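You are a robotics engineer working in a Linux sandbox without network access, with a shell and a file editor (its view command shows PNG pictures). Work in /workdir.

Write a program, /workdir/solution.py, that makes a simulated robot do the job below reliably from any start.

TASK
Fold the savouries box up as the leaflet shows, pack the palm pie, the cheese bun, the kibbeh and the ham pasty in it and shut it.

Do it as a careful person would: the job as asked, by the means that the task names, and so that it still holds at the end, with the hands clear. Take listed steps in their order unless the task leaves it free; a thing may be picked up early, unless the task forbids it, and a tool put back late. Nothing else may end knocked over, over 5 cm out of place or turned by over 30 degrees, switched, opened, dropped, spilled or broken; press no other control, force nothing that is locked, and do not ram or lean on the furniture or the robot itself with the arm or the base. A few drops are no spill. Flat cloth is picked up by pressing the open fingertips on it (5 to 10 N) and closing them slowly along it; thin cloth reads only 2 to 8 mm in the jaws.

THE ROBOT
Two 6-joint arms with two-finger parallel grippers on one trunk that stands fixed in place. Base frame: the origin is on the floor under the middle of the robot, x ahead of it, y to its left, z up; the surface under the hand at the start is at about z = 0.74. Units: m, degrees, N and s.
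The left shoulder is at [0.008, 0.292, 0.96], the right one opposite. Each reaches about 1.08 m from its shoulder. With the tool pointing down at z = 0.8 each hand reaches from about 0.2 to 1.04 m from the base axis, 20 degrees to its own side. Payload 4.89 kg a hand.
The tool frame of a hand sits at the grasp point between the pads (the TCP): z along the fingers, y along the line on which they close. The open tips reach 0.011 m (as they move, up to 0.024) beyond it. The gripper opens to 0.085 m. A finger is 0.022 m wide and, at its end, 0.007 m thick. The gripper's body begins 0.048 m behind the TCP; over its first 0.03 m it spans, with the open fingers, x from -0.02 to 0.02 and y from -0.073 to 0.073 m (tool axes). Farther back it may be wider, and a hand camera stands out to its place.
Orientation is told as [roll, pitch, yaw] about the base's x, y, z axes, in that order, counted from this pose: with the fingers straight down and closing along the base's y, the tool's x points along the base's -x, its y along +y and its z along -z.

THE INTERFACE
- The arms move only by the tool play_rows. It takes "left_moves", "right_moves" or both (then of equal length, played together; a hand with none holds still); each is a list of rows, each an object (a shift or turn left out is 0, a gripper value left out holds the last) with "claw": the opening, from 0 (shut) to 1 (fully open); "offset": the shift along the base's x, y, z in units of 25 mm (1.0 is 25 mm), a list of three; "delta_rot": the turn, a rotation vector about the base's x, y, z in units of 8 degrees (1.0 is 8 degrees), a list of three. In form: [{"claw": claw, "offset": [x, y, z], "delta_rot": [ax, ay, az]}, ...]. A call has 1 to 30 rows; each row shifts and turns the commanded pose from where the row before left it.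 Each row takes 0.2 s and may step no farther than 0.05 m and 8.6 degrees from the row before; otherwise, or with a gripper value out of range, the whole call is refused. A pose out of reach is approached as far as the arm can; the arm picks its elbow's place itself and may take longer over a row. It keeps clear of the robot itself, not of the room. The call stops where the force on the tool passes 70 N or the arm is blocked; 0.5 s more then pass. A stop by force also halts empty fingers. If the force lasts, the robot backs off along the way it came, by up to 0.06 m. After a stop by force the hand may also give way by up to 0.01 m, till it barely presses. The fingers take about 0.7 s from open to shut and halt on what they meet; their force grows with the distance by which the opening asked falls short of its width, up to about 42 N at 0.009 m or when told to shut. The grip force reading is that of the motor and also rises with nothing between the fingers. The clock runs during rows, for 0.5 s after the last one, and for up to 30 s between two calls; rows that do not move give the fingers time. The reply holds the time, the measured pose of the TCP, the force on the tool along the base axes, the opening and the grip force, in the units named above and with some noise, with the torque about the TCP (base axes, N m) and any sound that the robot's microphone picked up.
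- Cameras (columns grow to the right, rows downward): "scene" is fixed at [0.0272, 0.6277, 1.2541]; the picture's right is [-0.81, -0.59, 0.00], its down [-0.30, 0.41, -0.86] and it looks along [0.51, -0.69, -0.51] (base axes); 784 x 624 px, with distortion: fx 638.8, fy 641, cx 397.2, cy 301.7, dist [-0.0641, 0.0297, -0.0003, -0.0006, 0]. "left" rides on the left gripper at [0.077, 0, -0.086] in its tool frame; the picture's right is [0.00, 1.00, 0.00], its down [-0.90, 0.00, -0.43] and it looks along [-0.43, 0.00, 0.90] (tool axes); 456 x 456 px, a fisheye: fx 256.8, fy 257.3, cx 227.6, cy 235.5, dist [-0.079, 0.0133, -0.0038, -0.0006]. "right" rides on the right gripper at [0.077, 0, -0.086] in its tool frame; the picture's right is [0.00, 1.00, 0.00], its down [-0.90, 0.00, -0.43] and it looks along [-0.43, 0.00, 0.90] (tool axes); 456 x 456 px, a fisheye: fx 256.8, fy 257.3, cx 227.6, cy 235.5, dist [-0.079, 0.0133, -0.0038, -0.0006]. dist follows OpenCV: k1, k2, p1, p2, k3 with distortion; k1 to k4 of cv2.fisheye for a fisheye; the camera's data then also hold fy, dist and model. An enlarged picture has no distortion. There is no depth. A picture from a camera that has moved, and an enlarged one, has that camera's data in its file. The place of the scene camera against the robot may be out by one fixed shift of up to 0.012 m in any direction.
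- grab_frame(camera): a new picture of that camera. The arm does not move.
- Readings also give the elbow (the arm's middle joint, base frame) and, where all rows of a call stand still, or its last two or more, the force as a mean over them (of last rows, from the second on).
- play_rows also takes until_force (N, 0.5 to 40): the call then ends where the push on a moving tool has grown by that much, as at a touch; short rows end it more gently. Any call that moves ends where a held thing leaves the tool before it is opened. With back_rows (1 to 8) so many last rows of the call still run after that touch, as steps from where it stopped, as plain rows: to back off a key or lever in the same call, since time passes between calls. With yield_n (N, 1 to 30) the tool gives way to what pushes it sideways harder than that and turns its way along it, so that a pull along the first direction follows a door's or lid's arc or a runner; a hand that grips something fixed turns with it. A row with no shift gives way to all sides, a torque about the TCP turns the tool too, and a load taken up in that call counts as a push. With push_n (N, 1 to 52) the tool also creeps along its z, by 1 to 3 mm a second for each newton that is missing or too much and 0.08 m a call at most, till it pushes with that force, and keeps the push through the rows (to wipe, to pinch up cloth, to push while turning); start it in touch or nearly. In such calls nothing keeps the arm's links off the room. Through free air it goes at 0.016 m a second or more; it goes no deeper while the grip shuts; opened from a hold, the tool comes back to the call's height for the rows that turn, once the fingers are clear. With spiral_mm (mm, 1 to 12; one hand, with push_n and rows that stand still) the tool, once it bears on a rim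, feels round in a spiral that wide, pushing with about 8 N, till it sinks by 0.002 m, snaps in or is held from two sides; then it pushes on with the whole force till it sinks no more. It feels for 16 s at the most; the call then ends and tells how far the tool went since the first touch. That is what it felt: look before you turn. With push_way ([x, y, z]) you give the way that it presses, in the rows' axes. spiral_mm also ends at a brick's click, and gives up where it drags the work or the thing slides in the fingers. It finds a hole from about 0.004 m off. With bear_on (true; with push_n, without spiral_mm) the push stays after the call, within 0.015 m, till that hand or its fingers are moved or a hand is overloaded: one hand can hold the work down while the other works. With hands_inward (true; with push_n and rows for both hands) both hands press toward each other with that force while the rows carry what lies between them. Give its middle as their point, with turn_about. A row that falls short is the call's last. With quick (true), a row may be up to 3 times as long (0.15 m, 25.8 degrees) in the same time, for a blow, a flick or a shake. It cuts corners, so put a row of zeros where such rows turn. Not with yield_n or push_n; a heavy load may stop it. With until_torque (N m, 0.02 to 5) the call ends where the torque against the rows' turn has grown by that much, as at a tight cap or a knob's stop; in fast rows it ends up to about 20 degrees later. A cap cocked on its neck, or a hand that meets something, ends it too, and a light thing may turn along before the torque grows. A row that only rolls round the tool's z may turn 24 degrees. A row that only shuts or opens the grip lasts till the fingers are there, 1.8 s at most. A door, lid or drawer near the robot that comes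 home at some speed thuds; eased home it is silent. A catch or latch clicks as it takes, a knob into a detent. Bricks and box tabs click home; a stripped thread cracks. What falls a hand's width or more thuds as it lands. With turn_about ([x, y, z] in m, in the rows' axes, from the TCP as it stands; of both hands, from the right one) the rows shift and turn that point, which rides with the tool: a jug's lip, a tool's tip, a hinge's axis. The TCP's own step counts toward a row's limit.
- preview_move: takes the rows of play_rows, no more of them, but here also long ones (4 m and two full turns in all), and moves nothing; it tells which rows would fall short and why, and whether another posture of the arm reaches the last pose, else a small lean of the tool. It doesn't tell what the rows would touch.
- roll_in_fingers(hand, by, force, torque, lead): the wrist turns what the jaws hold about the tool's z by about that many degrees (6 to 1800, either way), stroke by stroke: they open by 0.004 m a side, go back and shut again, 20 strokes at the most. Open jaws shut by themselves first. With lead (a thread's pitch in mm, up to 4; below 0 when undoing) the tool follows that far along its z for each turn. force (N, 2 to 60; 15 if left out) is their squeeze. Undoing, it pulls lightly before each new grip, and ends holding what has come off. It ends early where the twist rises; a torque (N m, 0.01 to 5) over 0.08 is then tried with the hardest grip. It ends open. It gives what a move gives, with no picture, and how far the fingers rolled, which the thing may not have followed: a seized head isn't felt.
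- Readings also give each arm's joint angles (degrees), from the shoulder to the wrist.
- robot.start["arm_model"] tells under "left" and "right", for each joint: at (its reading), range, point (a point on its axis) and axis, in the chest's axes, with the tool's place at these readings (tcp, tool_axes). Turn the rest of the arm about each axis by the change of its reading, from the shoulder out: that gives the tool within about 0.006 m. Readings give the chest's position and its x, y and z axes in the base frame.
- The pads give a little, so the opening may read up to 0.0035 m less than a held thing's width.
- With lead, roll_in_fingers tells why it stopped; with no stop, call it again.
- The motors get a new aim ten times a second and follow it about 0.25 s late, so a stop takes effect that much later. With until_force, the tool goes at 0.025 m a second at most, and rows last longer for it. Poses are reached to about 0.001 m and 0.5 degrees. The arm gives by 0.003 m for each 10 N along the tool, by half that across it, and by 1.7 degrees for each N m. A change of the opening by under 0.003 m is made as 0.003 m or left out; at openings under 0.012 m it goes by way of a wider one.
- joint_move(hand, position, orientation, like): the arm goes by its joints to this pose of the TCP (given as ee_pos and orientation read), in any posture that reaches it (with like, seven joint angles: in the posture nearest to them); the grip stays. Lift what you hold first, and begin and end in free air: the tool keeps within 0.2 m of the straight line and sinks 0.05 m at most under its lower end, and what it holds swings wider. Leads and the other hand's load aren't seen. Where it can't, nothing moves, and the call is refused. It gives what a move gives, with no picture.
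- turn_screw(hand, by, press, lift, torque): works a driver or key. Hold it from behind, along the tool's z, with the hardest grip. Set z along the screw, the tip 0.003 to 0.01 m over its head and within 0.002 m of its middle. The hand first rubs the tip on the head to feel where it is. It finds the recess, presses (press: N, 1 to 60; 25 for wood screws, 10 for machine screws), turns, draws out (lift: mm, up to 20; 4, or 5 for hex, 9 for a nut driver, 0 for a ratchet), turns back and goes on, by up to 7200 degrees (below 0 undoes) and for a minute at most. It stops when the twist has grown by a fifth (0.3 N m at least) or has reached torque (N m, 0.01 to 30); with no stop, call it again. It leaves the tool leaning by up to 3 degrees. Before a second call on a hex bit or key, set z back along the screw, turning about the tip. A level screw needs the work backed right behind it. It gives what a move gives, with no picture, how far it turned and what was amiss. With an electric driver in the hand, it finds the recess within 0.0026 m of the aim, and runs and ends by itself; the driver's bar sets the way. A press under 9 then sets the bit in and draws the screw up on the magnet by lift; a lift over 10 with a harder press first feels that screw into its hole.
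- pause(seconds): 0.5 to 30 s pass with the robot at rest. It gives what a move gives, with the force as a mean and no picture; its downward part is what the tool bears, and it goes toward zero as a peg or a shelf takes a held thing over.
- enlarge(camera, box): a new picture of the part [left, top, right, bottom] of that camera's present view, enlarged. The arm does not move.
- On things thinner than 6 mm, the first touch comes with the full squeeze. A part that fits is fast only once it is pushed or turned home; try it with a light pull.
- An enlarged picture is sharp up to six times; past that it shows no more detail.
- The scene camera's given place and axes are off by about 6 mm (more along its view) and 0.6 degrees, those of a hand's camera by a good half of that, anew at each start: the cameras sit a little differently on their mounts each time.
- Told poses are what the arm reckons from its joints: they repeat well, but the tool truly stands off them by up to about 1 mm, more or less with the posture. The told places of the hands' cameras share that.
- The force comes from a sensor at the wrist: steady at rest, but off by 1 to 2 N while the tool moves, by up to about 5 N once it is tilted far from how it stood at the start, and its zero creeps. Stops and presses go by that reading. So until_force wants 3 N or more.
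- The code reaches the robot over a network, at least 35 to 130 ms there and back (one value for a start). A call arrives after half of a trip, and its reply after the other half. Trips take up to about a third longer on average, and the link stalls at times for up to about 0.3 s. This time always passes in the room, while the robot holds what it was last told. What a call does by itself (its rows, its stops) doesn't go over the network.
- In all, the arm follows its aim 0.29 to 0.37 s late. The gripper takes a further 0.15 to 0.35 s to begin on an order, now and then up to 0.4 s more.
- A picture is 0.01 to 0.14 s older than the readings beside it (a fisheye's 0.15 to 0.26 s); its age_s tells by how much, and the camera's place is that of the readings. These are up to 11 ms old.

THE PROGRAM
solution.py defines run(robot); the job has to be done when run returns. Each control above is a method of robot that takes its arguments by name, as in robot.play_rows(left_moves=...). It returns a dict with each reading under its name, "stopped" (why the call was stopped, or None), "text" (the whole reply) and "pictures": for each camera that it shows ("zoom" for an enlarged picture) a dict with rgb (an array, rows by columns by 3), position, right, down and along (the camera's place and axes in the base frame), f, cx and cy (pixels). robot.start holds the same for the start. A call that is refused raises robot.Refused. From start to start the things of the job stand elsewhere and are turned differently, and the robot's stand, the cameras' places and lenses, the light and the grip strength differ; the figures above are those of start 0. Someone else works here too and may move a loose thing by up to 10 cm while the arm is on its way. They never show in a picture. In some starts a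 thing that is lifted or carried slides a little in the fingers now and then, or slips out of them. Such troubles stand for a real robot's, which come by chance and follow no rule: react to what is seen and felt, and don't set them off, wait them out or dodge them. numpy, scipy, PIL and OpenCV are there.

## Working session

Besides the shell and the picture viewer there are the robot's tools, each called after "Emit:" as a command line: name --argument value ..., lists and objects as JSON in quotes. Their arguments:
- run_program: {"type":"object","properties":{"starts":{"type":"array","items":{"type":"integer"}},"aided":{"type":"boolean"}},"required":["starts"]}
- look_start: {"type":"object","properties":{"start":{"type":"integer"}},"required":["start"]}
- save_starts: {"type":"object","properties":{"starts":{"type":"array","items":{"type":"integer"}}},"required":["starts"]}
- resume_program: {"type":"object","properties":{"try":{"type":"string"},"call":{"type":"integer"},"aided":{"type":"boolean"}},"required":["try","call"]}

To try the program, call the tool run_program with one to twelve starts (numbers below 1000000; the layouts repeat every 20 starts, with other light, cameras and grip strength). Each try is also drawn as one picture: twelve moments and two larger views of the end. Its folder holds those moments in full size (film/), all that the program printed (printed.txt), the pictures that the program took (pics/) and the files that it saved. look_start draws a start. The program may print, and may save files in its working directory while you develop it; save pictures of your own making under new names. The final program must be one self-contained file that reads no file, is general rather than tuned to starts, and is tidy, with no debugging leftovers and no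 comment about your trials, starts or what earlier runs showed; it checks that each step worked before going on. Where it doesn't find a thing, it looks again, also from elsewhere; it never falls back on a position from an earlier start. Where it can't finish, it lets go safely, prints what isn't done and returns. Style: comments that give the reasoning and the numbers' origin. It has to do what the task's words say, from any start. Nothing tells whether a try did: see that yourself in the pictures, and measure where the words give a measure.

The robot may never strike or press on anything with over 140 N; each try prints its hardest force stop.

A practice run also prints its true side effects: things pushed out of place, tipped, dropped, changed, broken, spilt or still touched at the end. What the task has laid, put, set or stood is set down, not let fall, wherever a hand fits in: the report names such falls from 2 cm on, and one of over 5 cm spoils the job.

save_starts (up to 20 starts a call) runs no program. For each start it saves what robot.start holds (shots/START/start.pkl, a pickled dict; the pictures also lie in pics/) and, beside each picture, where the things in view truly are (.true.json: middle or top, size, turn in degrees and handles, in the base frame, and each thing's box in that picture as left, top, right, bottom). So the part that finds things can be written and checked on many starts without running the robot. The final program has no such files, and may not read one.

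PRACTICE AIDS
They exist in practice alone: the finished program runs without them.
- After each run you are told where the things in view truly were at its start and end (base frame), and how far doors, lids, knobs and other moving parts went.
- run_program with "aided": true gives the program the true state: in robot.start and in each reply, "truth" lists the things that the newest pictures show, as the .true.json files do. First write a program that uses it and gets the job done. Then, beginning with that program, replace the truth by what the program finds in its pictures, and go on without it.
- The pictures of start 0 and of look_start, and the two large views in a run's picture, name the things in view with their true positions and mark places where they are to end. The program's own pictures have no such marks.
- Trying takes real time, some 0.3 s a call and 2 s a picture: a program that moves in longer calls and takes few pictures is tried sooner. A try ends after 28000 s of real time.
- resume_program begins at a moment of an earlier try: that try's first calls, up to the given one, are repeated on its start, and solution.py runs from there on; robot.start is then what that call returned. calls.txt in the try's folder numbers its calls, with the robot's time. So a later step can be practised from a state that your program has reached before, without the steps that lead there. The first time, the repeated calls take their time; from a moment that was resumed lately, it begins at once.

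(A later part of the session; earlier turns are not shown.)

Emit:
run_program --starts '[43,65,48,71,55,59,60,47]' --aided true

```text
start 43: the program ran to its end; ended at 589 s after 334 calls; force stops 0; side effects: none; picture: runs/062_start43/film.png
truly, at the start (base frame, m): savouries box middle [0.519, 0.062, 0.741], turned 19.0 degrees; palm pie middle [0.519, -0.287, 0.758], turned -49.0 degrees; savouries box inside top [0.519, 0.064, 0.743], turned 19.0 degrees; cheese bun middle [0.574, -0.35, 0.758], turned -49.0 degrees; kibbeh middle [0.582, -0.231, 0.758], turned 31.0 degrees; ham pasty middle [0.638, -0.294, 0.755], turned 51.0 degrees; savouries box right side middle [0.622, 0.097, 0.741], turned to -0.0 degrees (shut 90.0, open 0.0); savouries box back wall middle [0.485, 0.165, 0.741], turned to -0.0 degrees (shut 90.0, open 0.0); savouries box right back ear middle [0.587, 0.199, 0.741], turned to 0.0 degrees (shut 90.0, open 0.0); savouries box front wall middle [0.554, -0.04, 0.741], turned to -0.0 degrees (shut 90.0, open 0.0); savouries box right front ear middle [0.656, -0.005, 0.741], turned to -0.0 degrees (shut 90.0, open 0.0); savouries box left side middle [0.417, 0.027, 0.741], turned to -0.0 degrees (shut 90.0, open 0.0); savouries box left back ear middle [0.383, 0.129, 0.741], turned to 0.0 degrees (shut 90.0, open 0.0); savouries box wall top middle [0.564, -0.069, 0.741], turned to -0.0 degrees (shut 90.0, open 0.0); savouries box lid middle [0.452, 0.262, 0.741], turned to -0.0 degrees (shut 90.0, open 0.0); savouries box right lid wing middle [0.543, 0.297, 0.741], turned to 0.0 degrees (shut 90.0, open 0.0)
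truly, at the end (base frame, m): savouries box wall top middle [0.549, -0.013, 0.794], turned to 90.9 degrees (shut 90.0, open 0.0); savouries box front wall middle [0.55, -0.016, 0.768], turned to 89.5 degrees (shut 90.0, open 0.0); savouries box lid flap middle [0.546, -0.005, 0.771], turned to 86.9 degrees (shut 90.0, open 0.0); savouries box inner wall middle [0.547, -0.01, 0.768], turned to 88.3 degrees (shut 90.0, open 0.0); savouries box lid middle [0.522, 0.068, 0.794], turned to 92.9 degrees (shut 90.0, open 0.0); savouries box left lid wing middle [0.452, 0.042, 0.773], turned to 96.8 degrees (shut 90.0, open 0.0); savouries box left side middle [0.446, 0.036, 0.768], turned to 89.4 degrees (shut 90.0, open 0.0); savouries box right side middle [0.601, 0.087, 0.768], turned to 89.4 degrees (shut 90.0, open 0.0); savouries box back wall middle [0.498, 0.14, 0.768], turned to 87.7 degrees (shut 90.0, open 0.0); small baking tray middle [0.579, -0.29, 0.744], turned -49.0 degrees; savouries box leaflet middle [0.846, -0.027, 0.873], turned -87.0 degrees
truly, parts that move: savouries box right side turns from 90 (shut) to 0 (open) degrees: -0 at the start, -0 to 109.2 on the way, 89.4 at the end; savouries box back wall turns from 90 (shut) to 0 (open) degrees: -0 at the start, -1.1 to 90.5 on the way, 87.7 at the end; savouries box right back ear turns from 90 (shut) to 0 (open) degrees: 0 at the start, -0.5 to 111.5 on the way, 89.5 at the end; savouries box front wall turns from 90 (shut) to 0 (open) degrees: -0 at the start, -0 to 122.3 on the way, 89.5 at the end; savouries box right front ear turns from 90 (shut) to 0 (open) degrees: -0 at the start, -0.5 to 157.6 on the way, 89.6 at the end; savouries box left side turns from 90 (shut) to 0 (open) degrees: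 -0 at the start, -0 to 109.1 on the way, 89.4 at the end; savouries box left back ear turns from 90 (shut) to 0 (open) degrees: 0 at the start, -0.4 to 90.1 on the way, 89.4 at the end; savouries box wall top turns from 90 (shut) to 0 (open) degrees: -0 at the start, -0 to 91.1 on the way, 90.9 at the end
The box is folded, packed and shut.

start 65: the program ran to its end; ended at 717 s after 404 calls; force stops 0; side effects: none; picture: runs/062_start65/film.png
truly, at the start (base frame, m): savouries box middle [0.464, 0.3, 0.741], turned 7.0 degrees; palm pie middle [0.504, -0.085, 0.758], turned 132.0 degrees; savouries box inside top [0.464, 0.302, 0.743], turned 7.0 degrees; cheese bun middle [0.449, -0.022, 0.758], turned 132.0 degrees; kibbeh middle [0.441, -0.141, 0.758], turned -148.0 degrees; ham pasty middle [0.386, -0.079, 0.755], turned -128.0 degrees; small baking tray middle [0.445, -0.082, 0.744], turned 132.0 degrees; savouries box right side middle [0.571, 0.313, 0.741], turned to -0.0 degrees (shut 90.0, open 0.0); savouries box inner wall middle [0.485, 0.134, 0.741], turned to -0.0 degrees (shut 90.0, open 0.0); savouries box right back ear middle [0.558, 0.42, 0.741], turned to 0.0 degrees (shut 90.0, open 0.0); savouries box leaflet middle [0.814, 0.15, 0.873], turned -82.0 degrees; savouries box wall top middle [0.481, 0.163, 0.741], turned to -0.0 degrees (shut 90.0, open 0.0); savouries box right front ear middle [0.585, 0.207, 0.741], turned to -0.0 degrees (shut 90.0, open 0.0); savouries box front wall middle [0.478, 0.193, 0.741], turned to -0.0 degrees (shut 90.0, open 0.0); savouries box right lid wing middle [0.534, 0.525, 0.741], turned to 0.0 degrees (shut 90.0, open 0.0); savouries box back wall middle [0.451,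 0.407, 0.741], turned to -0.0 degrees (shut 90.0, open 0.0)
truly, at the end (base frame, m): savouries box wall top middle [0.594, 0.072, 0.794], turned to 93.2 degrees (shut 90.0, open 0.0); savouries box front wall middle [0.594, 0.069, 0.768], turned to 89.5 degrees (shut 90.0, open 0.0); savouries box lid flap middle [0.591, 0.08, 0.772], turned to 87.1 degrees (shut 90.0, open 0.0); savouries box inner wall middle [0.593, 0.076, 0.768], turned to 86.0 degrees (shut 90.0, open 0.0); savouries box lid middle [0.571, 0.155, 0.794], turned to 92.7 degrees (shut 90.0, open 0.0); savouries box left lid wing middle [0.502, 0.133, 0.774], turned to 102.1 degrees (shut 90.0, open 0.0); savouries box left side middle [0.494, 0.127, 0.768], turned to 90.0 degrees (shut 90.0, open 0.0); savouries box right side middle [0.652, 0.169, 0.768], turned to 89.6 degrees (shut 90.0, open 0.0); savouries box back wall middle [0.552, 0.228, 0.768], turned to 87.7 degrees (shut 90.0, open 0.0); savouries box leaflet middle [0.814, 0.15, 0.873], turned -82.0 degrees; small baking tray middle [0.445, -0.082, 0.744], turned 132.0 degrees
truly, parts that move: savouries box right side turns from 90 (shut) to 0 (open) degrees: -0 at the start, -0 to 112.3 on the way, 89.6 at the end; savouries box inner wall turns from 90 (shut) to 0 (open) degrees: -0 at the start, -0 to 109.5 on the way, 86 at the end; savouries box right back ear turns from 90 (shut) to 0 (open) degrees: 0 at the start, -0.5 to 109.2 on the way, 89.5 at the end; savouries box wall top turns from 90 (shut) to 0 (open) degrees: -0 at the start, -0 to 97.3 on the way, 93.2 at the end; savouries box right front ear turns from 90 (shut) to 0 (open) degrees: -0 at the start, -0.5 to 157.2 on the way, 89.6 at the end; savouries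 box front wall turns from 90 (shut) to 0 (open) degrees: -0 at the start, -0 to 118.7 on the way, 89.5 at the end; savouries box right lid wing turns from 90 (shut) to 0 (open) degrees: 0 at the start, 0 to 170.7 on the way, 95.9 at the end; savouries box back wall turns from 90 (shut) to 0 (open) degrees: -0 at the start, -0.3 to 90.5 on the way, 87.7 at the end
The box is folded, packed and shut.

start 48: the program ran to its end; ended at 612 s after 349 calls; force stops 0; side effects: none; picture: runs/062_start48/film.png
truly, at the start (base frame, m): savouries box middle [0.428, 0.097, 0.741], turned -12.0 degrees; palm pie middle [0.494, -0.324, 0.758], turned 36.0 degrees; savouries box inside top [0.428, 0.099, 0.743], turned -12.0 degrees; cheese bun middle [0.562, -0.275, 0.758], turned 36.0 degrees; kibbeh middle [0.445, -0.257, 0.758], turned 116.0 degrees; ham pasty middle [0.512, -0.207, 0.755], turned 136.0 degrees; savouries box leaflet middle [0.791, 0.193, 0.873], turned -103.0 degrees; savouries box right side middle [0.534, 0.074, 0.741], turned to -0.0 degrees (shut 90.0, open 0.0); savouries box right back ear middle [0.557, 0.179, 0.741], turned to 0.0 degrees (shut 90.0, open 0.0); savouries box right front ear middle [0.511, -0.031, 0.741], turned to -0.0 degrees (shut 90.0, open 0.0); small baking tray middle [0.503, -0.266, 0.744], turned 36.0 degrees; savouries box right lid wing middle [0.569, 0.286, 0.741], turned to 0.0 degrees (shut 90.0, open 0.0); savouries box back wall middle [0.451, 0.203, 0.741], turned to -0.0 degrees (shut 90.0, open 0.0); savouries box front wall middle [0.405, -0.009, 0.741], turned to -0.0 degrees (shut 90.0, open 0.0); savouries box wall top middle [0.398, -0.038, 0.741], turned to -0.0 degrees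 (shut 90.0, open 0.0); savouries box lid middle [0.473, 0.304, 0.741], turned to 0.0 degrees (shut 90.0, open 0.0)
truly, at the end (base frame, m): savouries box middle [0.428, 0.097, 0.741], turned -12.0 degrees; savouries box wall top middle [0.412, 0.02, 0.794], turned to 93.2 degrees (shut 90.0, open 0.0); savouries box front wall middle [0.411, 0.017, 0.768], turned to 89.5 degrees (shut 90.0, open 0.0); savouries box lid flap middle [0.414, 0.028, 0.77], turned to 86.6 degrees (shut 90.0, open 0.0); savouries box inner wall middle [0.413, 0.024, 0.768], turned to 86.0 degrees (shut 90.0, open 0.0); savouries box lid middle [0.43, 0.104, 0.793], turned to 93.2 degrees (shut 90.0, open 0.0); savouries box left lid wing middle [0.356, 0.116, 0.773], turned to 96.6 degrees (shut 90.0, open 0.0); savouries box left side middle [0.348, 0.114, 0.768], turned to 90.1 degrees (shut 90.0, open 0.0); savouries box right side middle [0.508, 0.08, 0.768], turned to 90.3 degrees (shut 90.0, open 0.0); savouries box back wall middle [0.445, 0.178, 0.768], turned to 87.7 degrees (shut 90.0, open 0.0); savouries box left back ear middle [0.393, 0.184, 0.768], turned to 89.5 degrees (shut 90.0, open 0.0); small baking tray middle [0.503, -0.266, 0.744], turned 36.0 degrees; savouries box leaflet middle [0.791, 0.193, 0.873], turned -103.0 degrees
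truly, parts that move: savouries box right side turns from 90 (shut) to 0 (open) degrees: -0 at the start, -0 to 109.4 on the way, 90.3 at the end; savouries box right back ear turns from 90 (shut) to 0 (open) degrees: 0 at the start, -0.4 to 111.8 on the way, 89.5 at the end; savouries box right front ear turns from 90 (shut) to 0 (open) degrees: -0 at the start, -0.4 to 158 on the way, 89.6 at the end; savouries box right lid wing turns from 90 (shut) to 0 (open) degrees: 0 at the start, 0 to 171.8 on the way, 96.4 at the end; savouries box back wall turns from 90 (shut) to 0 (open) degrees: -0 at the start, -1.5 to 90.5 on the way, 87.7 at the end; savouries box front wall turns from 90 (shut) to 0 (open) degrees: -0 at the start, -0 to 122 on the way, 89.5 at the end; savouries box wall top turns from 90 (shut) to 0 (open) degrees: -0 at the start, -0 to 95 on the way, 93.2 at the end; savouries box lid turns from 90 (shut) to 0 (open) degrees: 0 at the start, -0.6 to 93.2 on the way, 93.2 at the end
pack the cheese bun: a move fell short (stopped in row 6 (right hand): the held thing left the tool; the commanded pose is now the measured one)
The box is folded, packed and shut.

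start 71: the program ran to its end; ended at 570 s after 290 calls; force stops 0; side effects: none; picture: runs/062_start71/film.png
truly, at the start (base frame, m): savouries box middle [0.42, 0.319, 0.741], turned -175.0 degrees; palm pie middle [0.461, -0.141, 0.758], turned -132.0 degrees; savouries box inside top [0.42, 0.317, 0.743], turned -175.0 degrees; cheese bun middle [0.405, -0.203, 0.758], turned -132.0 degrees; kibbeh middle [0.524, -0.197, 0.758], turned -52.0 degrees; ham pasty middle [0.469, -0.259, 0.755], turned -32.0 degrees; savouries box leaflet middle [0.724, 0.373, 0.873], turned -87.0 degrees; savouries box left back ear middle [0.537, 0.222, 0.741], turned to 0.0 degrees (shut 90.0, open 0.0); savouries box left side middle [0.527, 0.329, 0.741], turned to -0.0 degrees (shut 90.0, open 0.0); savouries box back wall middle [0.43, 0.211, 0.741], turned to -0.0 degrees (shut 90.0, open 0.0); savouries box left lid wing middle [0.537, 0.114, 0.741], turned to 0.0 degrees (shut 90.0, open 0.0); savouries box left front ear middle [0.517, 0.436, 0.741], turned to -0.0 degrees (shut 90.0, open 0.0); savouries box lid middle [0.44, 0.108, 0.741], turned to 0.0 degrees (shut 90.0, open 0.0); savouries box front wall middle [0.409, 0.426, 0.741], turned to -0.0 degrees (shut 90.0, open 0.0); small baking tray middle [0.465, -0.201, 0.744], turned -132.0 degrees; savouries box wall top middle [0.407, 0.456, 0.741], turned to -0.0 degrees (shut 90.0, open 0.0)
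truly, at the end (base frame, m): savouries box middle [0.379, 0.345, 0.741], turned 179.0 degrees; palm pie middle [0.551, 0.104, 0.754], turned 179.0 degrees; savouries box inside top [0.379, 0.343, 0.743], turned 179.0 degrees; cheese bun middle [0.405, -0.203, 0.758], turned -132.0 degrees; kibbeh middle [0.524, -0.197, 0.758], turned -52.0 degrees; ham pasty middle [0.469, -0.259, 0.755], turned -32.0 degrees; savouries box lid flap middle [0.376, 0.089, 0.879], turned to 44.9 degrees (shut 90.0, open 0.0); savouries box left lid wing middle [0.451, 0.164, 0.833], turned to 97.4 degrees (shut 90.0, open 0.0); savouries box lid middle [0.377, 0.156, 0.814], turned to -0.5 degrees (shut 90.0, open 0.0); savouries box right lid wing middle [0.303, 0.166, 0.833], turned to 97.5 degrees (shut 90.0, open 0.0); savouries box left back ear middle [0.431, 0.265, 0.768], turned to 87.1 degrees (shut 90.0, open 0.0); savouries box back wall middle [0.378, 0.242, 0.757], turned to 34.5 degrees (shut 90.0, open 0.0); savouries box wall top middle [0.38, 0.424, 0.795], turned to 81.5 degrees (shut 90.0, open 0.0); small baking tray middle [0.465, -0.201, 0.744], turned -132.0 degrees; savouries box front wall middle [0.381, 0.427, 0.768], turned to 89.5 degrees (shut 90.0, open 0.0); savouries box left side middle [0.461, 0.344, 0.768], turned to 90.0 degrees (shut 90.0, open 0.0)
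truly, parts that move: savouries box left back ear turns from 90 (shut) to 0 (open) degrees: 0 at the start, -0.7 to 110.8 on the way, 87.1 at the end; savouries box left side turns from 90 (shut) to 0 (open) degrees: -0 at the start, -0 to 106.7 on the way, 90 at the end; savouries box back wall turns from 90 (shut) to 0 (open) degrees: -0 at the start, -1.6 to 80.2 on the way, 34.5 at the end; savouries box left lid wing turns from 90 (shut) to 0 (open) degrees: 0 at the start, 0 to 172 on the way, 97.4 at the end; savouries box left front ear turns from 90 (shut) to 0 (open) degrees: -0 at the start, -0.7 to 155.8 on the way, 89.6 at the end; savouries box lid turns from 90 (shut) to 0 (open) degrees: 0 at the start, -0.5 to 0.9 on the way, -0.5 at the end; savouries box front wall turns from 90 (shut) to 0 (open) degrees: -0 at the start, -0 to 117.1 on the way, 89.5 at the end; savouries box wall top turns from 90 (shut) to 0 (open) degrees: -0 at the start, -0 to 81.6 on the way, 81.5 at the end
pack the palm pie: a move fell short (stopped in row 25 (right hand): the held thing left the tool; the commanded pose is now the measured one)
pack the palm pie: a move fell short (out of reach)
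pack the palm pie: a move fell short (out of reach)
pack the palm pie: a move fell short (out of reach)
Not done: pack the palm pie, pack the cheese bun, pack the kibbeh, pack the ham pasty, shut the lid

start 55: the program ran to its end; ended at 699 s after 417 calls; force stops 0; side effects: none; picture: runs/062_start55/film.png
truly, at the start (base frame, m): savouries box middle [0.474, 0.21, 0.741], turned 20.0 degrees; palm pie middle [0.648, -0.088, 0.758], turned 159.0 degrees; savouries box inside top [0.474, 0.211, 0.743], turned 20.0 degrees; cheese bun middle [0.57, -0.058, 0.758], turned 159.0 degrees; kibbeh middle [0.619, -0.166, 0.758], turned -121.0 degrees; ham pasty middle [0.541, -0.137, 0.755], turned -101.0 degrees; savouries box leaflet middle [0.805, 0.365, 0.873], turned -107.0 degrees; small baking tray middle [0.594, -0.112, 0.744], turned 159.0 degrees; savouries box right side middle [0.576, 0.246, 0.741], turned to -0.0 degrees (shut 90.0, open 0.0); savouries box right front ear middle [0.612, 0.144, 0.741], turned to -0.0 degrees (shut 90.0, open 0.0); savouries box right back ear middle [0.54, 0.347, 0.741], turned to 0.0 degrees (shut 90.0, open 0.0); savouries box front wall middle [0.51, 0.108, 0.741], turned to -0.0 degrees (shut 90.0, open 0.0); savouries box wall top middle [0.52, 0.079, 0.741], turned to -0.0 degrees (shut 90.0, open 0.0); savouries box inner wall middle [0.53, 0.052, 0.741], turned to -0.0 degrees (shut 90.0, open 0.0); savouries box back wall middle [0.438, 0.312, 0.741], turned to -0.0 degrees (shut 90.0, open 0.0); savouries box right lid wing middle [0.494, 0.444, 0.741], turned to 0.0 degrees (shut 90.0, open 0.0)
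truly, at the end (base frame, m): savouries box wall top middle [0.475, 0.118, 0.795], turned to 88.0 degrees (shut 90.0, open 0.0); savouries box front wall middle [0.474, 0.115, 0.768], turned to 89.5 degrees (shut 90.0, open 0.0); savouries box inner wall middle [0.475, 0.122, 0.769], turned to 91.3 degrees (shut 90.0, open 0.0); savouries box lid flap middle [0.476, 0.127, 0.77], turned to 86.4 degrees (shut 90.0, open 0.0); savouries box lid middle [0.488, 0.203, 0.793], turned to 93.3 degrees (shut 90.0, open 0.0); savouries box left lid wing middle [0.416, 0.211, 0.773], turned to 102.2 degrees (shut 90.0, open 0.0); savouries box left side middle [0.406, 0.209, 0.768], turned to 90.0 degrees (shut 90.0, open 0.0); savouries box right side middle [0.567, 0.183, 0.768], turned to 89.5 degrees (shut 90.0, open 0.0); savouries box back wall middle [0.499, 0.278, 0.768], turned to 87.7 degrees (shut 90.0, open 0.0); small baking tray middle [0.591, -0.117, 0.744], turned 162.0 degrees; savouries box leaflet middle [0.805, 0.365, 0.873], turned -107.0 degrees
truly, parts that move: savouries box right side turns from 90 (shut) to 0 (open) degrees: -0 at the start, -0 to 109.6 on the way, 89.5 at the end; savouries box right front ear turns from 90 (shut) to 0 (open) degrees: -0 at the start, -0.6 to 157.5 on the way, 89.6 at the end; savouries box right back ear turns from 90 (shut) to 0 (open) degrees: 0 at the start, -0.6 to 110.6 on the way, 89.6 at the end; savouries box front wall turns from 90 (shut) to 0 (open) degrees: -0 at the start, -0 to 121.8 on the way, 89.5 at the end; savouries box wall top turns from 90 (shut) to 0 (open) degrees: -0 at the start, -0 to 89.2 on the way, 88 at the end; savouries box inner wall turns from 90 (shut) to 0 (open) degrees: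 -0 at the start, -0 to 117.3 on the way, 91.3 at the end; savouries box back wall turns from 90 (shut) to 0 (open) degrees: -0 at the start, -0.5 to 90.5 on the way, 87.7 at the end; savouries box right lid wing turns from 90 (shut) to 0 (open) degrees: 0 at the start, 0 to 172 on the way, 96.7 at the end
fold up a side: ('side', -1) slipped off the pad
pack the palm pie: a move fell short (stopped in row 6 (right hand): the held thing left the tool; the commanded pose is now the measured one)
pack the cheese bun: a move fell short (stopped in row 6 (right hand): the held thing left the tool; the commanded pose is now the measured one)
The box is folded, packed and shut.

start 59: the program ran to its end; ended at 708 s after 423 calls; force stops 0; side effects: none; picture: runs/062_start59/film.png
truly, at the start (base frame, m): savouries box middle [0.381, 0.236, 0.741], turned 19.0 degrees; palm pie middle [0.404, -0.239, 0.758], turned 11.0 degrees; savouries box inside top [0.38, 0.237, 0.743], turned 19.0 degrees; cheese bun middle [0.486, -0.223, 0.758], turned 11.0 degrees; kibbeh middle [0.387, -0.157, 0.758], turned 91.0 degrees; ham pasty middle [0.469, -0.14, 0.755], turned 111.0 degrees; savouries box right front ear middle [0.518, 0.17, 0.741], turned to -0.0 degrees (shut 90.0, open 0.0); savouries box right side middle [0.483, 0.271, 0.741], turned to -0.0 degrees (shut 90.0, open 0.0); savouries box front wall middle [0.416, 0.133, 0.741], turned to -0.0 degrees (shut 90.0, open 0.0); savouries box wall top middle [0.426, 0.105, 0.741], turned to -0.0 degrees (shut 90.0, open 0.0); savouries box inner wall middle [0.436, 0.077, 0.741], turned to -0.0 degrees (shut 90.0, open 0.0); savouries box leaflet middle [0.704, 0.374, 0.873], turned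 -74.0 degrees; savouries box right back ear middle [0.447, 0.373, 0.741], turned to 0.0 degrees (shut 90.0, open 0.0); savouries box left front ear middle [0.314, 0.099, 0.741], turned to -0.0 degrees (shut 90.0, open 0.0); savouries box back wall middle [0.345, 0.338, 0.741], turned to -0.0 degrees (shut 90.0, open 0.0); savouries box left side middle [0.279, 0.2, 0.741], turned to -0.0 degrees (shut 90.0, open 0.0)
truly, at the end (base frame, m): savouries box wall top middle [0.584, 0.017, 0.795], turned to 80.9 degrees (shut 90.0, open 0.0); savouries box front wall middle [0.585, 0.014, 0.768], turned to 89.5 degrees (shut 90.0, open 0.0); savouries box lid flap middle [0.58, 0.025, 0.77], turned to 86.7 degrees (shut 90.0, open 0.0); savouries box lid middle [0.549, 0.095, 0.793], turned to 93.1 degrees (shut 90.0, open 0.0); savouries box left lid wing middle [0.484, 0.063, 0.773], turned to 101.9 degrees (shut 90.0, open 0.0); savouries box left side middle [0.477, 0.055, 0.768], turned to 89.6 degrees (shut 90.0, open 0.0); savouries box right side middle [0.626, 0.122, 0.768], turned to 89.4 degrees (shut 90.0, open 0.0); savouries box back wall middle [0.518, 0.164, 0.768], turned to 87.7 degrees (shut 90.0, open 0.0); savouries box leaflet middle [0.704, 0.374, 0.873], turned -74.0 degrees; small baking tray middle [0.436, -0.19, 0.744], turned 11.0 degrees
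truly, parts that move: savouries box right front ear turns from 90 (shut) to 0 (open) degrees: -0 at the start, -0.6 to 156.7 on the way, 89.8 at the end; savouries box right side turns from 90 (shut) to 0 (open) degrees: -0 at the start, -0 to 110.5 on the way, 89.4 at the end; savouries box front wall turns from 90 (shut) to 0 (open) degrees: -0 at the start, -0 to 121.3 on the way, 89.5 at the end; savouries box wall top turns from 90 (shut) to 0 (open) degrees: -0 at the start, -0 to 81.1 on the way, 80.9 at the end; savouries box inner wall turns from 90 (shut) to 0 (open) degrees: -0 at the start, -0 to 117.4 on the way, 98.2 at the end; savouries box right back ear turns from 90 (shut) to 0 (open) degrees: 0 at the start, -0.6 to 110.2 on the way, 89.7 at the end; savouries box left front ear turns from 90 (shut) to 0 (open) degrees: -0 at the start, -0.5 to 156.8 on the way, 89.6 at the end; savouries box back wall turns from 90 (shut) to 0 (open) degrees: -0 at the start, -1.3 to 90.5 on the way, 87.7 at the end
stand the box up: the fingers did not get hold of the side
pack the palm pie: a move fell short (stopped in row 6 (right hand): the held thing left the tool; the commanded pose is now the measured one)
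The box is folded, packed and shut.

start 60: the program ran to its end; ended at 617 s after 352 calls; force stops 0; side effects: none; picture: runs/062_start60/film.png
truly, at the start (base frame, m): savouries box middle [0.471, -0.036, 0.741], turned 25.0 degrees; palm pie middle [0.383, -0.283, 0.758], turned -98.0 degrees; savouries box inside top [0.47, -0.034, 0.743], turned 25.0 degrees; cheese bun middle [0.372, -0.365, 0.758], turned -98.0 degrees; kibbeh middle [0.466, -0.294, 0.758], turned -18.0 degrees; ham pasty middle [0.455, -0.376, 0.755], turned 2.0 degrees; savouries box right side middle [0.569, 0.01, 0.741], turned to -0.0 degrees (shut 90.0, open 0.0); savouries box right front ear middle [0.614, -0.087, 0.741], turned to -0.0 degrees (shut 90.0, open 0.0); savouries box front wall middle [0.517, -0.134, 0.741], turned to -0.0 degrees (shut 90.0, open 0.0); savouries box wall top middle [0.53, -0.161, 0.741], turned to -0.0 degrees (shut 90.0, open 0.0); savouries box leaflet middle [0.808, -0.028, 0.873], turned -94.0 degrees; savouries box inner wall middle [0.542, -0.187, 0.741], turned to -0.0 degrees (shut 90.0, open 0.0); savouries box right back ear middle [0.523, 0.108, 0.741], turned to 0.0 degrees (shut 90.0, open 0.0); savouries box back wall middle [0.425, 0.062, 0.741], turned to -0.0 degrees (shut 90.0, open 0.0); small baking tray middle [0.419, -0.33, 0.744], turned -98.0 degrees; savouries box left side middle [0.373, -0.082, 0.741], turned to -0.0 degrees (shut 90.0, open 0.0)
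truly, at the end (base frame, m): savouries box middle [0.47, -0.032, 0.741], turned -1.0 degrees; savouries box wall top middle [0.469, -0.111, 0.794], turned to 93.3 degrees (shut 90.0, open 0.0); savouries box front wall middle [0.469, -0.114, 0.768], turned to 89.5 degrees (shut 90.0, open 0.0); savouries box lid flap middle [0.469, -0.102, 0.772], turned to 87.2 degrees (shut 90.0, open 0.0); savouries box inner wall middle [0.469, -0.107, 0.768], turned to 86.0 degrees (shut 90.0, open 0.0); savouries box lid middle [0.47, -0.025, 0.794], turned to 92.5 degrees (shut 90.0, open 0.0); savouries box left lid wing middle [0.398, -0.027, 0.774], turned to 102.2 degrees (shut 90.0, open 0.0); savouries box right side middle [0.552, -0.033, 0.768], turned to 90.3 degrees (shut 90.0, open 0.0); savouries box left side middle [0.389, -0.031, 0.768], turned to 90.2 degrees (shut 90.0, open 0.0); savouries box back wall middle [0.471, 0.051, 0.768], turned to 87.7 degrees (shut 90.0, open 0.0); savouries box left back ear middle [0.419, 0.047, 0.768], turned to 89.5 degrees (shut 90.0, open 0.0); small baking tray middle [0.419, -0.33, 0.744], turned -98.0 degrees; savouries box leaflet middle [0.808, -0.028, 0.873], turned -94.0 degrees
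truly, parts that move: savouries box right side turns from 90 (shut) to 0 (open) degrees: -0 at the start, -0 to 107.9 on the way, 90.3 at the end; savouries box right front ear turns from 90 (shut) to 0 (open) degrees: -0 at the start, -0.5 to 157.9 on the way, 89.6 at the end; savouries box front wall turns from 90 (shut) to 0 (open) degrees: -0 at the start, -0 to 121.5 on the way, 89.5 at the end; savouries box wall top turns from 90 (shut) to 0 (open) degrees: -0 at the start, -0 to 95 on the way, 93.3 at the end; savouries box inner wall turns from 90 (shut) to 0 (open) degrees: -0 at the start, -0 to 110.5 on the way, 86 at the end; savouries box right back ear turns from 90 (shut) to 0 (open) degrees: 0 at the start, -0.5 to 113.7 on the way, 89.5 at the end; savouries box back wall turns from 90 (shut) to 0 (open) degrees: -0 at the start, -1.4 to 90.5 on the way, 87.7 at the end; savouries box left side turns from 90 (shut) to 0 (open) degrees: -0 at the start, -0 to 110.1 on the way, 90.2 at the end
The box is folded, packed and shut.

start 47: the program ran to its end; ended at 624 s after 365 calls; force stops 0; side effects: none; picture: runs/062_start47/film.png
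truly, at the start (base frame, m): savouries box middle [0.481, 0.281, 0.741], turned -48.0 degrees; palm pie middle [0.556, -0.104, 0.758], turned 170.0 degrees; savouries box inside top [0.482, 0.282, 0.743], turned -48.0 degrees; cheese bun middle [0.473, -0.089, 0.758], turned 170.0 degrees; kibbeh middle [0.541, -0.187, 0.758], turned -110.0 degrees; ham pasty middle [0.459, -0.172, 0.755], turned -90.0 degrees; small baking tray middle [0.507, -0.138, 0.744], turned 170.0 degrees; savouries box right side middle [0.553, 0.2, 0.741], turned to -0.0 degrees (shut 90.0, open 0.0); savouries box right front ear middle [0.473, 0.129, 0.741], turned to -0.0 degrees (shut 90.0, open 0.0); savouries box front wall middle [0.4, 0.208, 0.741], turned to -0.0 degrees (shut 90.0, open 0.0); savouries box right back ear middle [0.633, 0.272, 0.741], turned to 0.0 degrees (shut 90.0, open 0.0); savouries box back wall middle [0.561, 0.353, 0.741], turned to -0.0 degrees (shut 90.0, open 0.0); savouries box wall top middle [0.378, 0.188, 0.741], turned to -0.0 degrees (shut 90.0, open 0.0); savouries box inner wall middle [0.356, 0.169, 0.741], turned to 0.0 degrees (shut 90.0, open 0.0); savouries box left side middle [0.409, 0.361, 0.741], turned to -0.0 degrees (shut 90.0, open 0.0); savouries box left front ear middle [0.329, 0.289, 0.741], turned to -0.0 degrees (shut 90.0, open 0.0)
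truly, at the end (base frame, m): savouries box middle [0.493, 0.178, 0.741], turned -24.0 degrees; savouries box wall top middle [0.462, 0.106, 0.794], turned to 92.9 degrees (shut 90.0, open 0.0); savouries box front wall middle [0.46, 0.103, 0.768], turned to 89.5 degrees (shut 90.0, open 0.0); savouries box lid flap middle [0.465, 0.113, 0.771], turned to 86.9 degrees (shut 90.0, open 0.0); savouries box inner wall middle [0.463, 0.109, 0.768], turned to 86.3 degrees (shut 90.0, open 0.0); savouries box lid middle [0.496, 0.184, 0.794], turned to 92.8 degrees (shut 90.0, open 0.0); savouries box left lid wing middle [0.426, 0.211, 0.773], turned to 96.4 degrees (shut 90.0, open 0.0); savouries box right side middle [0.568, 0.145, 0.768], turned to 89.8 degrees (shut 90.0, open 0.0); savouries box left side middle [0.419, 0.21, 0.768], turned to 90.2 degrees (shut 90.0, open 0.0); savouries box back wall middle [0.526, 0.253, 0.768], turned to 87.7 degrees (shut 90.0, open 0.0); savouries box left back ear middle [0.477, 0.27, 0.768], turned to 89.5 degrees (shut 90.0, open 0.0); small baking tray middle [0.507, -0.138, 0.744], turned 170.0 degrees; savouries box leaflet middle [0.881, 0.151, 0.873], turned -99.0 degrees
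truly, parts that move: savouries box right side turns from 90 (shut) to 0 (open) degrees: -0 at the start, -0 to 109.3 on the way, 89.8 at the end; savouries box right front ear turns from 90 (shut) to 0 (open) degrees: -0 at the start, -0.6 to 152.4 on the way, 89.6 at the end; savouries box front wall turns from 90 (shut) to 0 (open) degrees: -0 at the start, -0 to 113.4 on the way, 89.5 at the end; savouries box right back ear turns from 90 (shut) to 0 (open) degrees: 0 at the start, -0.6 to 114.4 on the way, 89.5 at the end; savouries box back wall turns from 90 (shut) to 0 (open) degrees: -0 at the start, -0.2 to 90.5 on the way, 87.7 at the end; savouries box wall top turns from 90 (shut) to 0 (open) degrees: -0 at the start, -0 to 94.7 on the way, 92.9 at the end; savouries box inner wall turns from 90 (shut) to 0 (open) degrees: 0 at the start, 0 to 118.7 on the way, 86.3 at the end; savouries box left side turns from 90 (shut) to 0 (open) degrees: -0 at the start, -0 to 111.7 on the way, 90.2 at the end
The box is folded, packed and shut.
```

```bash
cd /workdir; ./sm 062; ./lg 062 71 "DONE 9" | cut -c1-230 | head -60
```

```text
43: 0@34 1@42 2@54 3@79 4@113 5@134 6@154 7@162 8@169 9@183 10@211 11@242 12@274 13@306 14@334 <The box is folded, packed and shut.> 
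47: 0@34 (490 180 -25) 1@68 2@80 3@105 4@142 5@164 6@184 7@192 8@199 9@213 10@241 11@270 12@306 13@337 14@365 <The box is folded, packed and shut.> 
48: 0@34 1@42 2@54 3@79 4@113 5@135 6@155 7@163 8@170 9@184 10@212 <pack the cheese bun: a move fell short (stopped in row 6 (right hand): the held thing left the tool; the comma> 11@260 12@291 13@321 14@349 <The box is folded, packed and shut.> 
55: <fold up a side: ('side', -1) slipped off the pad> 0@55 1@63 (480 195 -10) 2@100 3@125 4@159 5@180 6@206 7@214 8@221 9@235 <pack the palm pie: a move fell short (stopped in row 6 (right hand): the held thing left the tool; the command> 10@281 <pack the cheese bun: a move fell short (stopped in row 6 (right hand): the held thing left the tool; the comma> 11@324 12@358 13@388 14@417 <The box is folded, packed and shut.> 
59: 0@34 (470 135 20) 1@67 2@79 3@104 4@138 5@159 (550 90 25) 6@197 7@205 8@212 <stand the box up: the fingers did not get hold of the side> 9@240 <pack the palm pie: a move fell short (stopped in row 6 (right hand): the held thing left the tool; the command> 10@303 11@333 12@365 13@395 14@423 <The box is folded, packed and shut.> 
60: 0@34 1@42 2@54 3@79 4@113 5@134 6@160 7@168 8@175 9@189 (470 -30 0) 10@232 11@260 12@294 13@324 14@352 <The box is folded, packed and shut.> 
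65: 0@36 (500 270 -5) 1@69 2@81 3@106 (500 255 0) 4@167 (570 150 15) 5@201 6@227 7@235 8@242 9@256 10@284 11@312 12@345 13@376 14@404 <The box is folded, packed and shut.> 
71: 0@34 1@42 2@54 (400 135 -215) (400 135 -215) 3@92 (440 210 -205) 4@152 5@173 (380 345 -180) 6@206 7@214 8@221 9@235 <pack the palm pie: a move fell short (stopped in row 25 (right hand): the held thing left the tool; the comman> <pack the palm pie: a move fell short (out of reach)> <pack the palm pie: a move fell short (out of reach)> <pack the palm pie: a move fell short (out of reach)> <Not done: pack the palm pie, pack the cheese bun, pack the kibbeh, pack the ham pasty, shut the lid> 
== DONE 9 stand the box up at call 235, 474s
#236 478s park:1292<pack L(0 -271 253)w85 R(0 262 254)w85  
#237 481s find:1551<pack R(-114 545 138)w85  
  food#239 palm pie foot 3.0 (462 -141 80) err(0.6 -0.2 0.0) true in box(-90 484 18) tilt 0
#240 485s pick:1611<pack R(-91 486 60)w65  
  food#242 palm pie foot 4 (462 -142 139) err(1.0 -1.3 0.0) true in box(-90 484 18) tilt 0
#243 489s lower_round:1578<pick R(-92 488 8)w65  
      lower_round asked 65.0 -> 65.2 g0.0 Fz0.2 z7.6
#245 491s lower_round:1583<pick R(-91 487 5)w65  
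      lower_round asked 65.0 -> 65.2 g0.1 Fz0.2 z4.7
#247 493s lower_round:1583<pick R(-91 487 4)w66g1.1  
      lower_round asked 65.0 -> 65.6 g1.0 Fz3.1 z3.6
#249 495s lower_round:1589<pick R(-91 487 13)w65  
#250 498s close_gently:1596<pick R(-91 487 10)w49g2.6  
      close_gently asked 49.3 -> 48.8 g1.4 Fz1.7 z10.0
   ! 252 stopped in row 25 (right hand): the held thing left the tool; the commanded pose is now the measured one
#252 505s pack:1684 R(-190 165 48)w50  
>>> pack the palm pie: a move fell short (stopped in row 25 (right hand): the held thing left the tool; the commanded pose is now the measured one)
#253 509s back_off:1299<_back L(0 -270 319)w85 R(-190 165 244)w50  
#254 510s back_off:1304<_back L(0 -321 319)w85 R(-191 215 244)w50  
#255 514s park:1292 L(0 -140 255)w85 R(-1 260 245)w50  
      trim left [-0.2 -0.2  0.5] 0.2deg
      trim right [0.9 0.2 0.4] 0.3deg
  see#259  [e502 d0.4 b0.000] err(0.5 0.0 0.1)  0.3s 
  see#263  [e502 d0.4 b0.000] err(0.5 -0.0 0.1)  0.3s 
  food#263 palm pie foot 238.45295800621136 None  true in box(-176 241 14) tilt 0
#264 520s park:1292<pack L(-0 -271 254)w85 R(0 260 254)w85  
#265 524s find:1551<pack R(-112 544 139)w85  
  food#267 palm pie foot 3.0 (548 96 68) err(-3.2 -6.3 0.0) true in box(-176 241 14) tilt 0
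#268 529s pick:1611<pack R(-172 247 61)w65  
  food#270 palm pie foot 0 (550 101 -150) err(-0.6 -1.5 0.0) true in box(-176 241 14) tilt 0
#271 533s lower_round:1578<pick R(-174 242 3)w65  
      lower_round asked 65.0 -> 65.2 g0.0 Fz0.4 z3.0
#273 535s lower_round:1583<pick R(-174 242 1)w65  
      lower_round asked 65.0 -> 65.2 g0.0 Fz0.2 z1.1
#275 537s lower_round:1583<pick R(-174 242 -0)w65  
      lower_round asked 65.0 -> 65.2 g0.0 Fz2.1 z-0.4
#277 539s lower_round:1583<pick R(-174 242 -0)F(2 1 7)w66g1.4  
      lower_round asked 65.0 -> 66.0 g0.9 Fz7.2 z-0.4
#279 541s lower_round:1589<pick R(-174 242 8)w65  
   ! 280 stopped in row 6 (right hand): the held thing left the tool; the commanded pose is now the measured one
#281 546s close_gently:1596<pick R(-175 243 5)w50g1.3  
      close_gently asked 49.3 -> 49.6 g1.6 Fz-0.2 z4.6
   ! 283 right hand out of reach, approached as far as the arm can: row 18 (row 18: joint 3 at its end (1 is at the shoulder); short by 0.005 m and 1.0 degrees)
#283 551s pack:1684 R(-188 -8 47)w50g1.4  
>>> pack the palm pie: a move fell short (out of reach)
   ! 284 right hand out of reach, approached as far as the arm can: row 7 (row 7: joint 3 at its end (1 is at the shoulder); short by 0.01 m and 0.0 degrees)
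#284 554s back_off:1299<_back L(0 -270 288)w85 R(-188 -6 80)w50g1.3  
>>> pack the palm pie: a move fell short (out of reach)
   ! 285 right hand out of reach, approached as far as the arm can: row 7 (row 7: joint 3 at its end (1 is at the shoulder); short by 0.018 m and 0.0 degrees)
#285 556s back_off:1299<_back L(-0 -269 319)w85 R(-187 -4 100)w50g1.5  
>>> pack the palm pie: a move fell short (out of reach)
#286 560s set_down:1648<give_up R(-174 242 39)w50g1.9  
#287 562s set_down:1654<give_up R(-174 242 7)w50g1.4  
#288 565s set_down:1656<give_up R(-174 243 121)w58  
#289 569s back_off:1299<_back L(-0 -270 322)w85 R(-174 243 249)w70  
#290 570s back_off:1304<_back L(-0 -321 322)w85 R(-173 293 249)w70  
>>> Not done: pack the palm pie, pack the cheese bun, pack the kibbeh, pack the ham pasty, shut the lid
```

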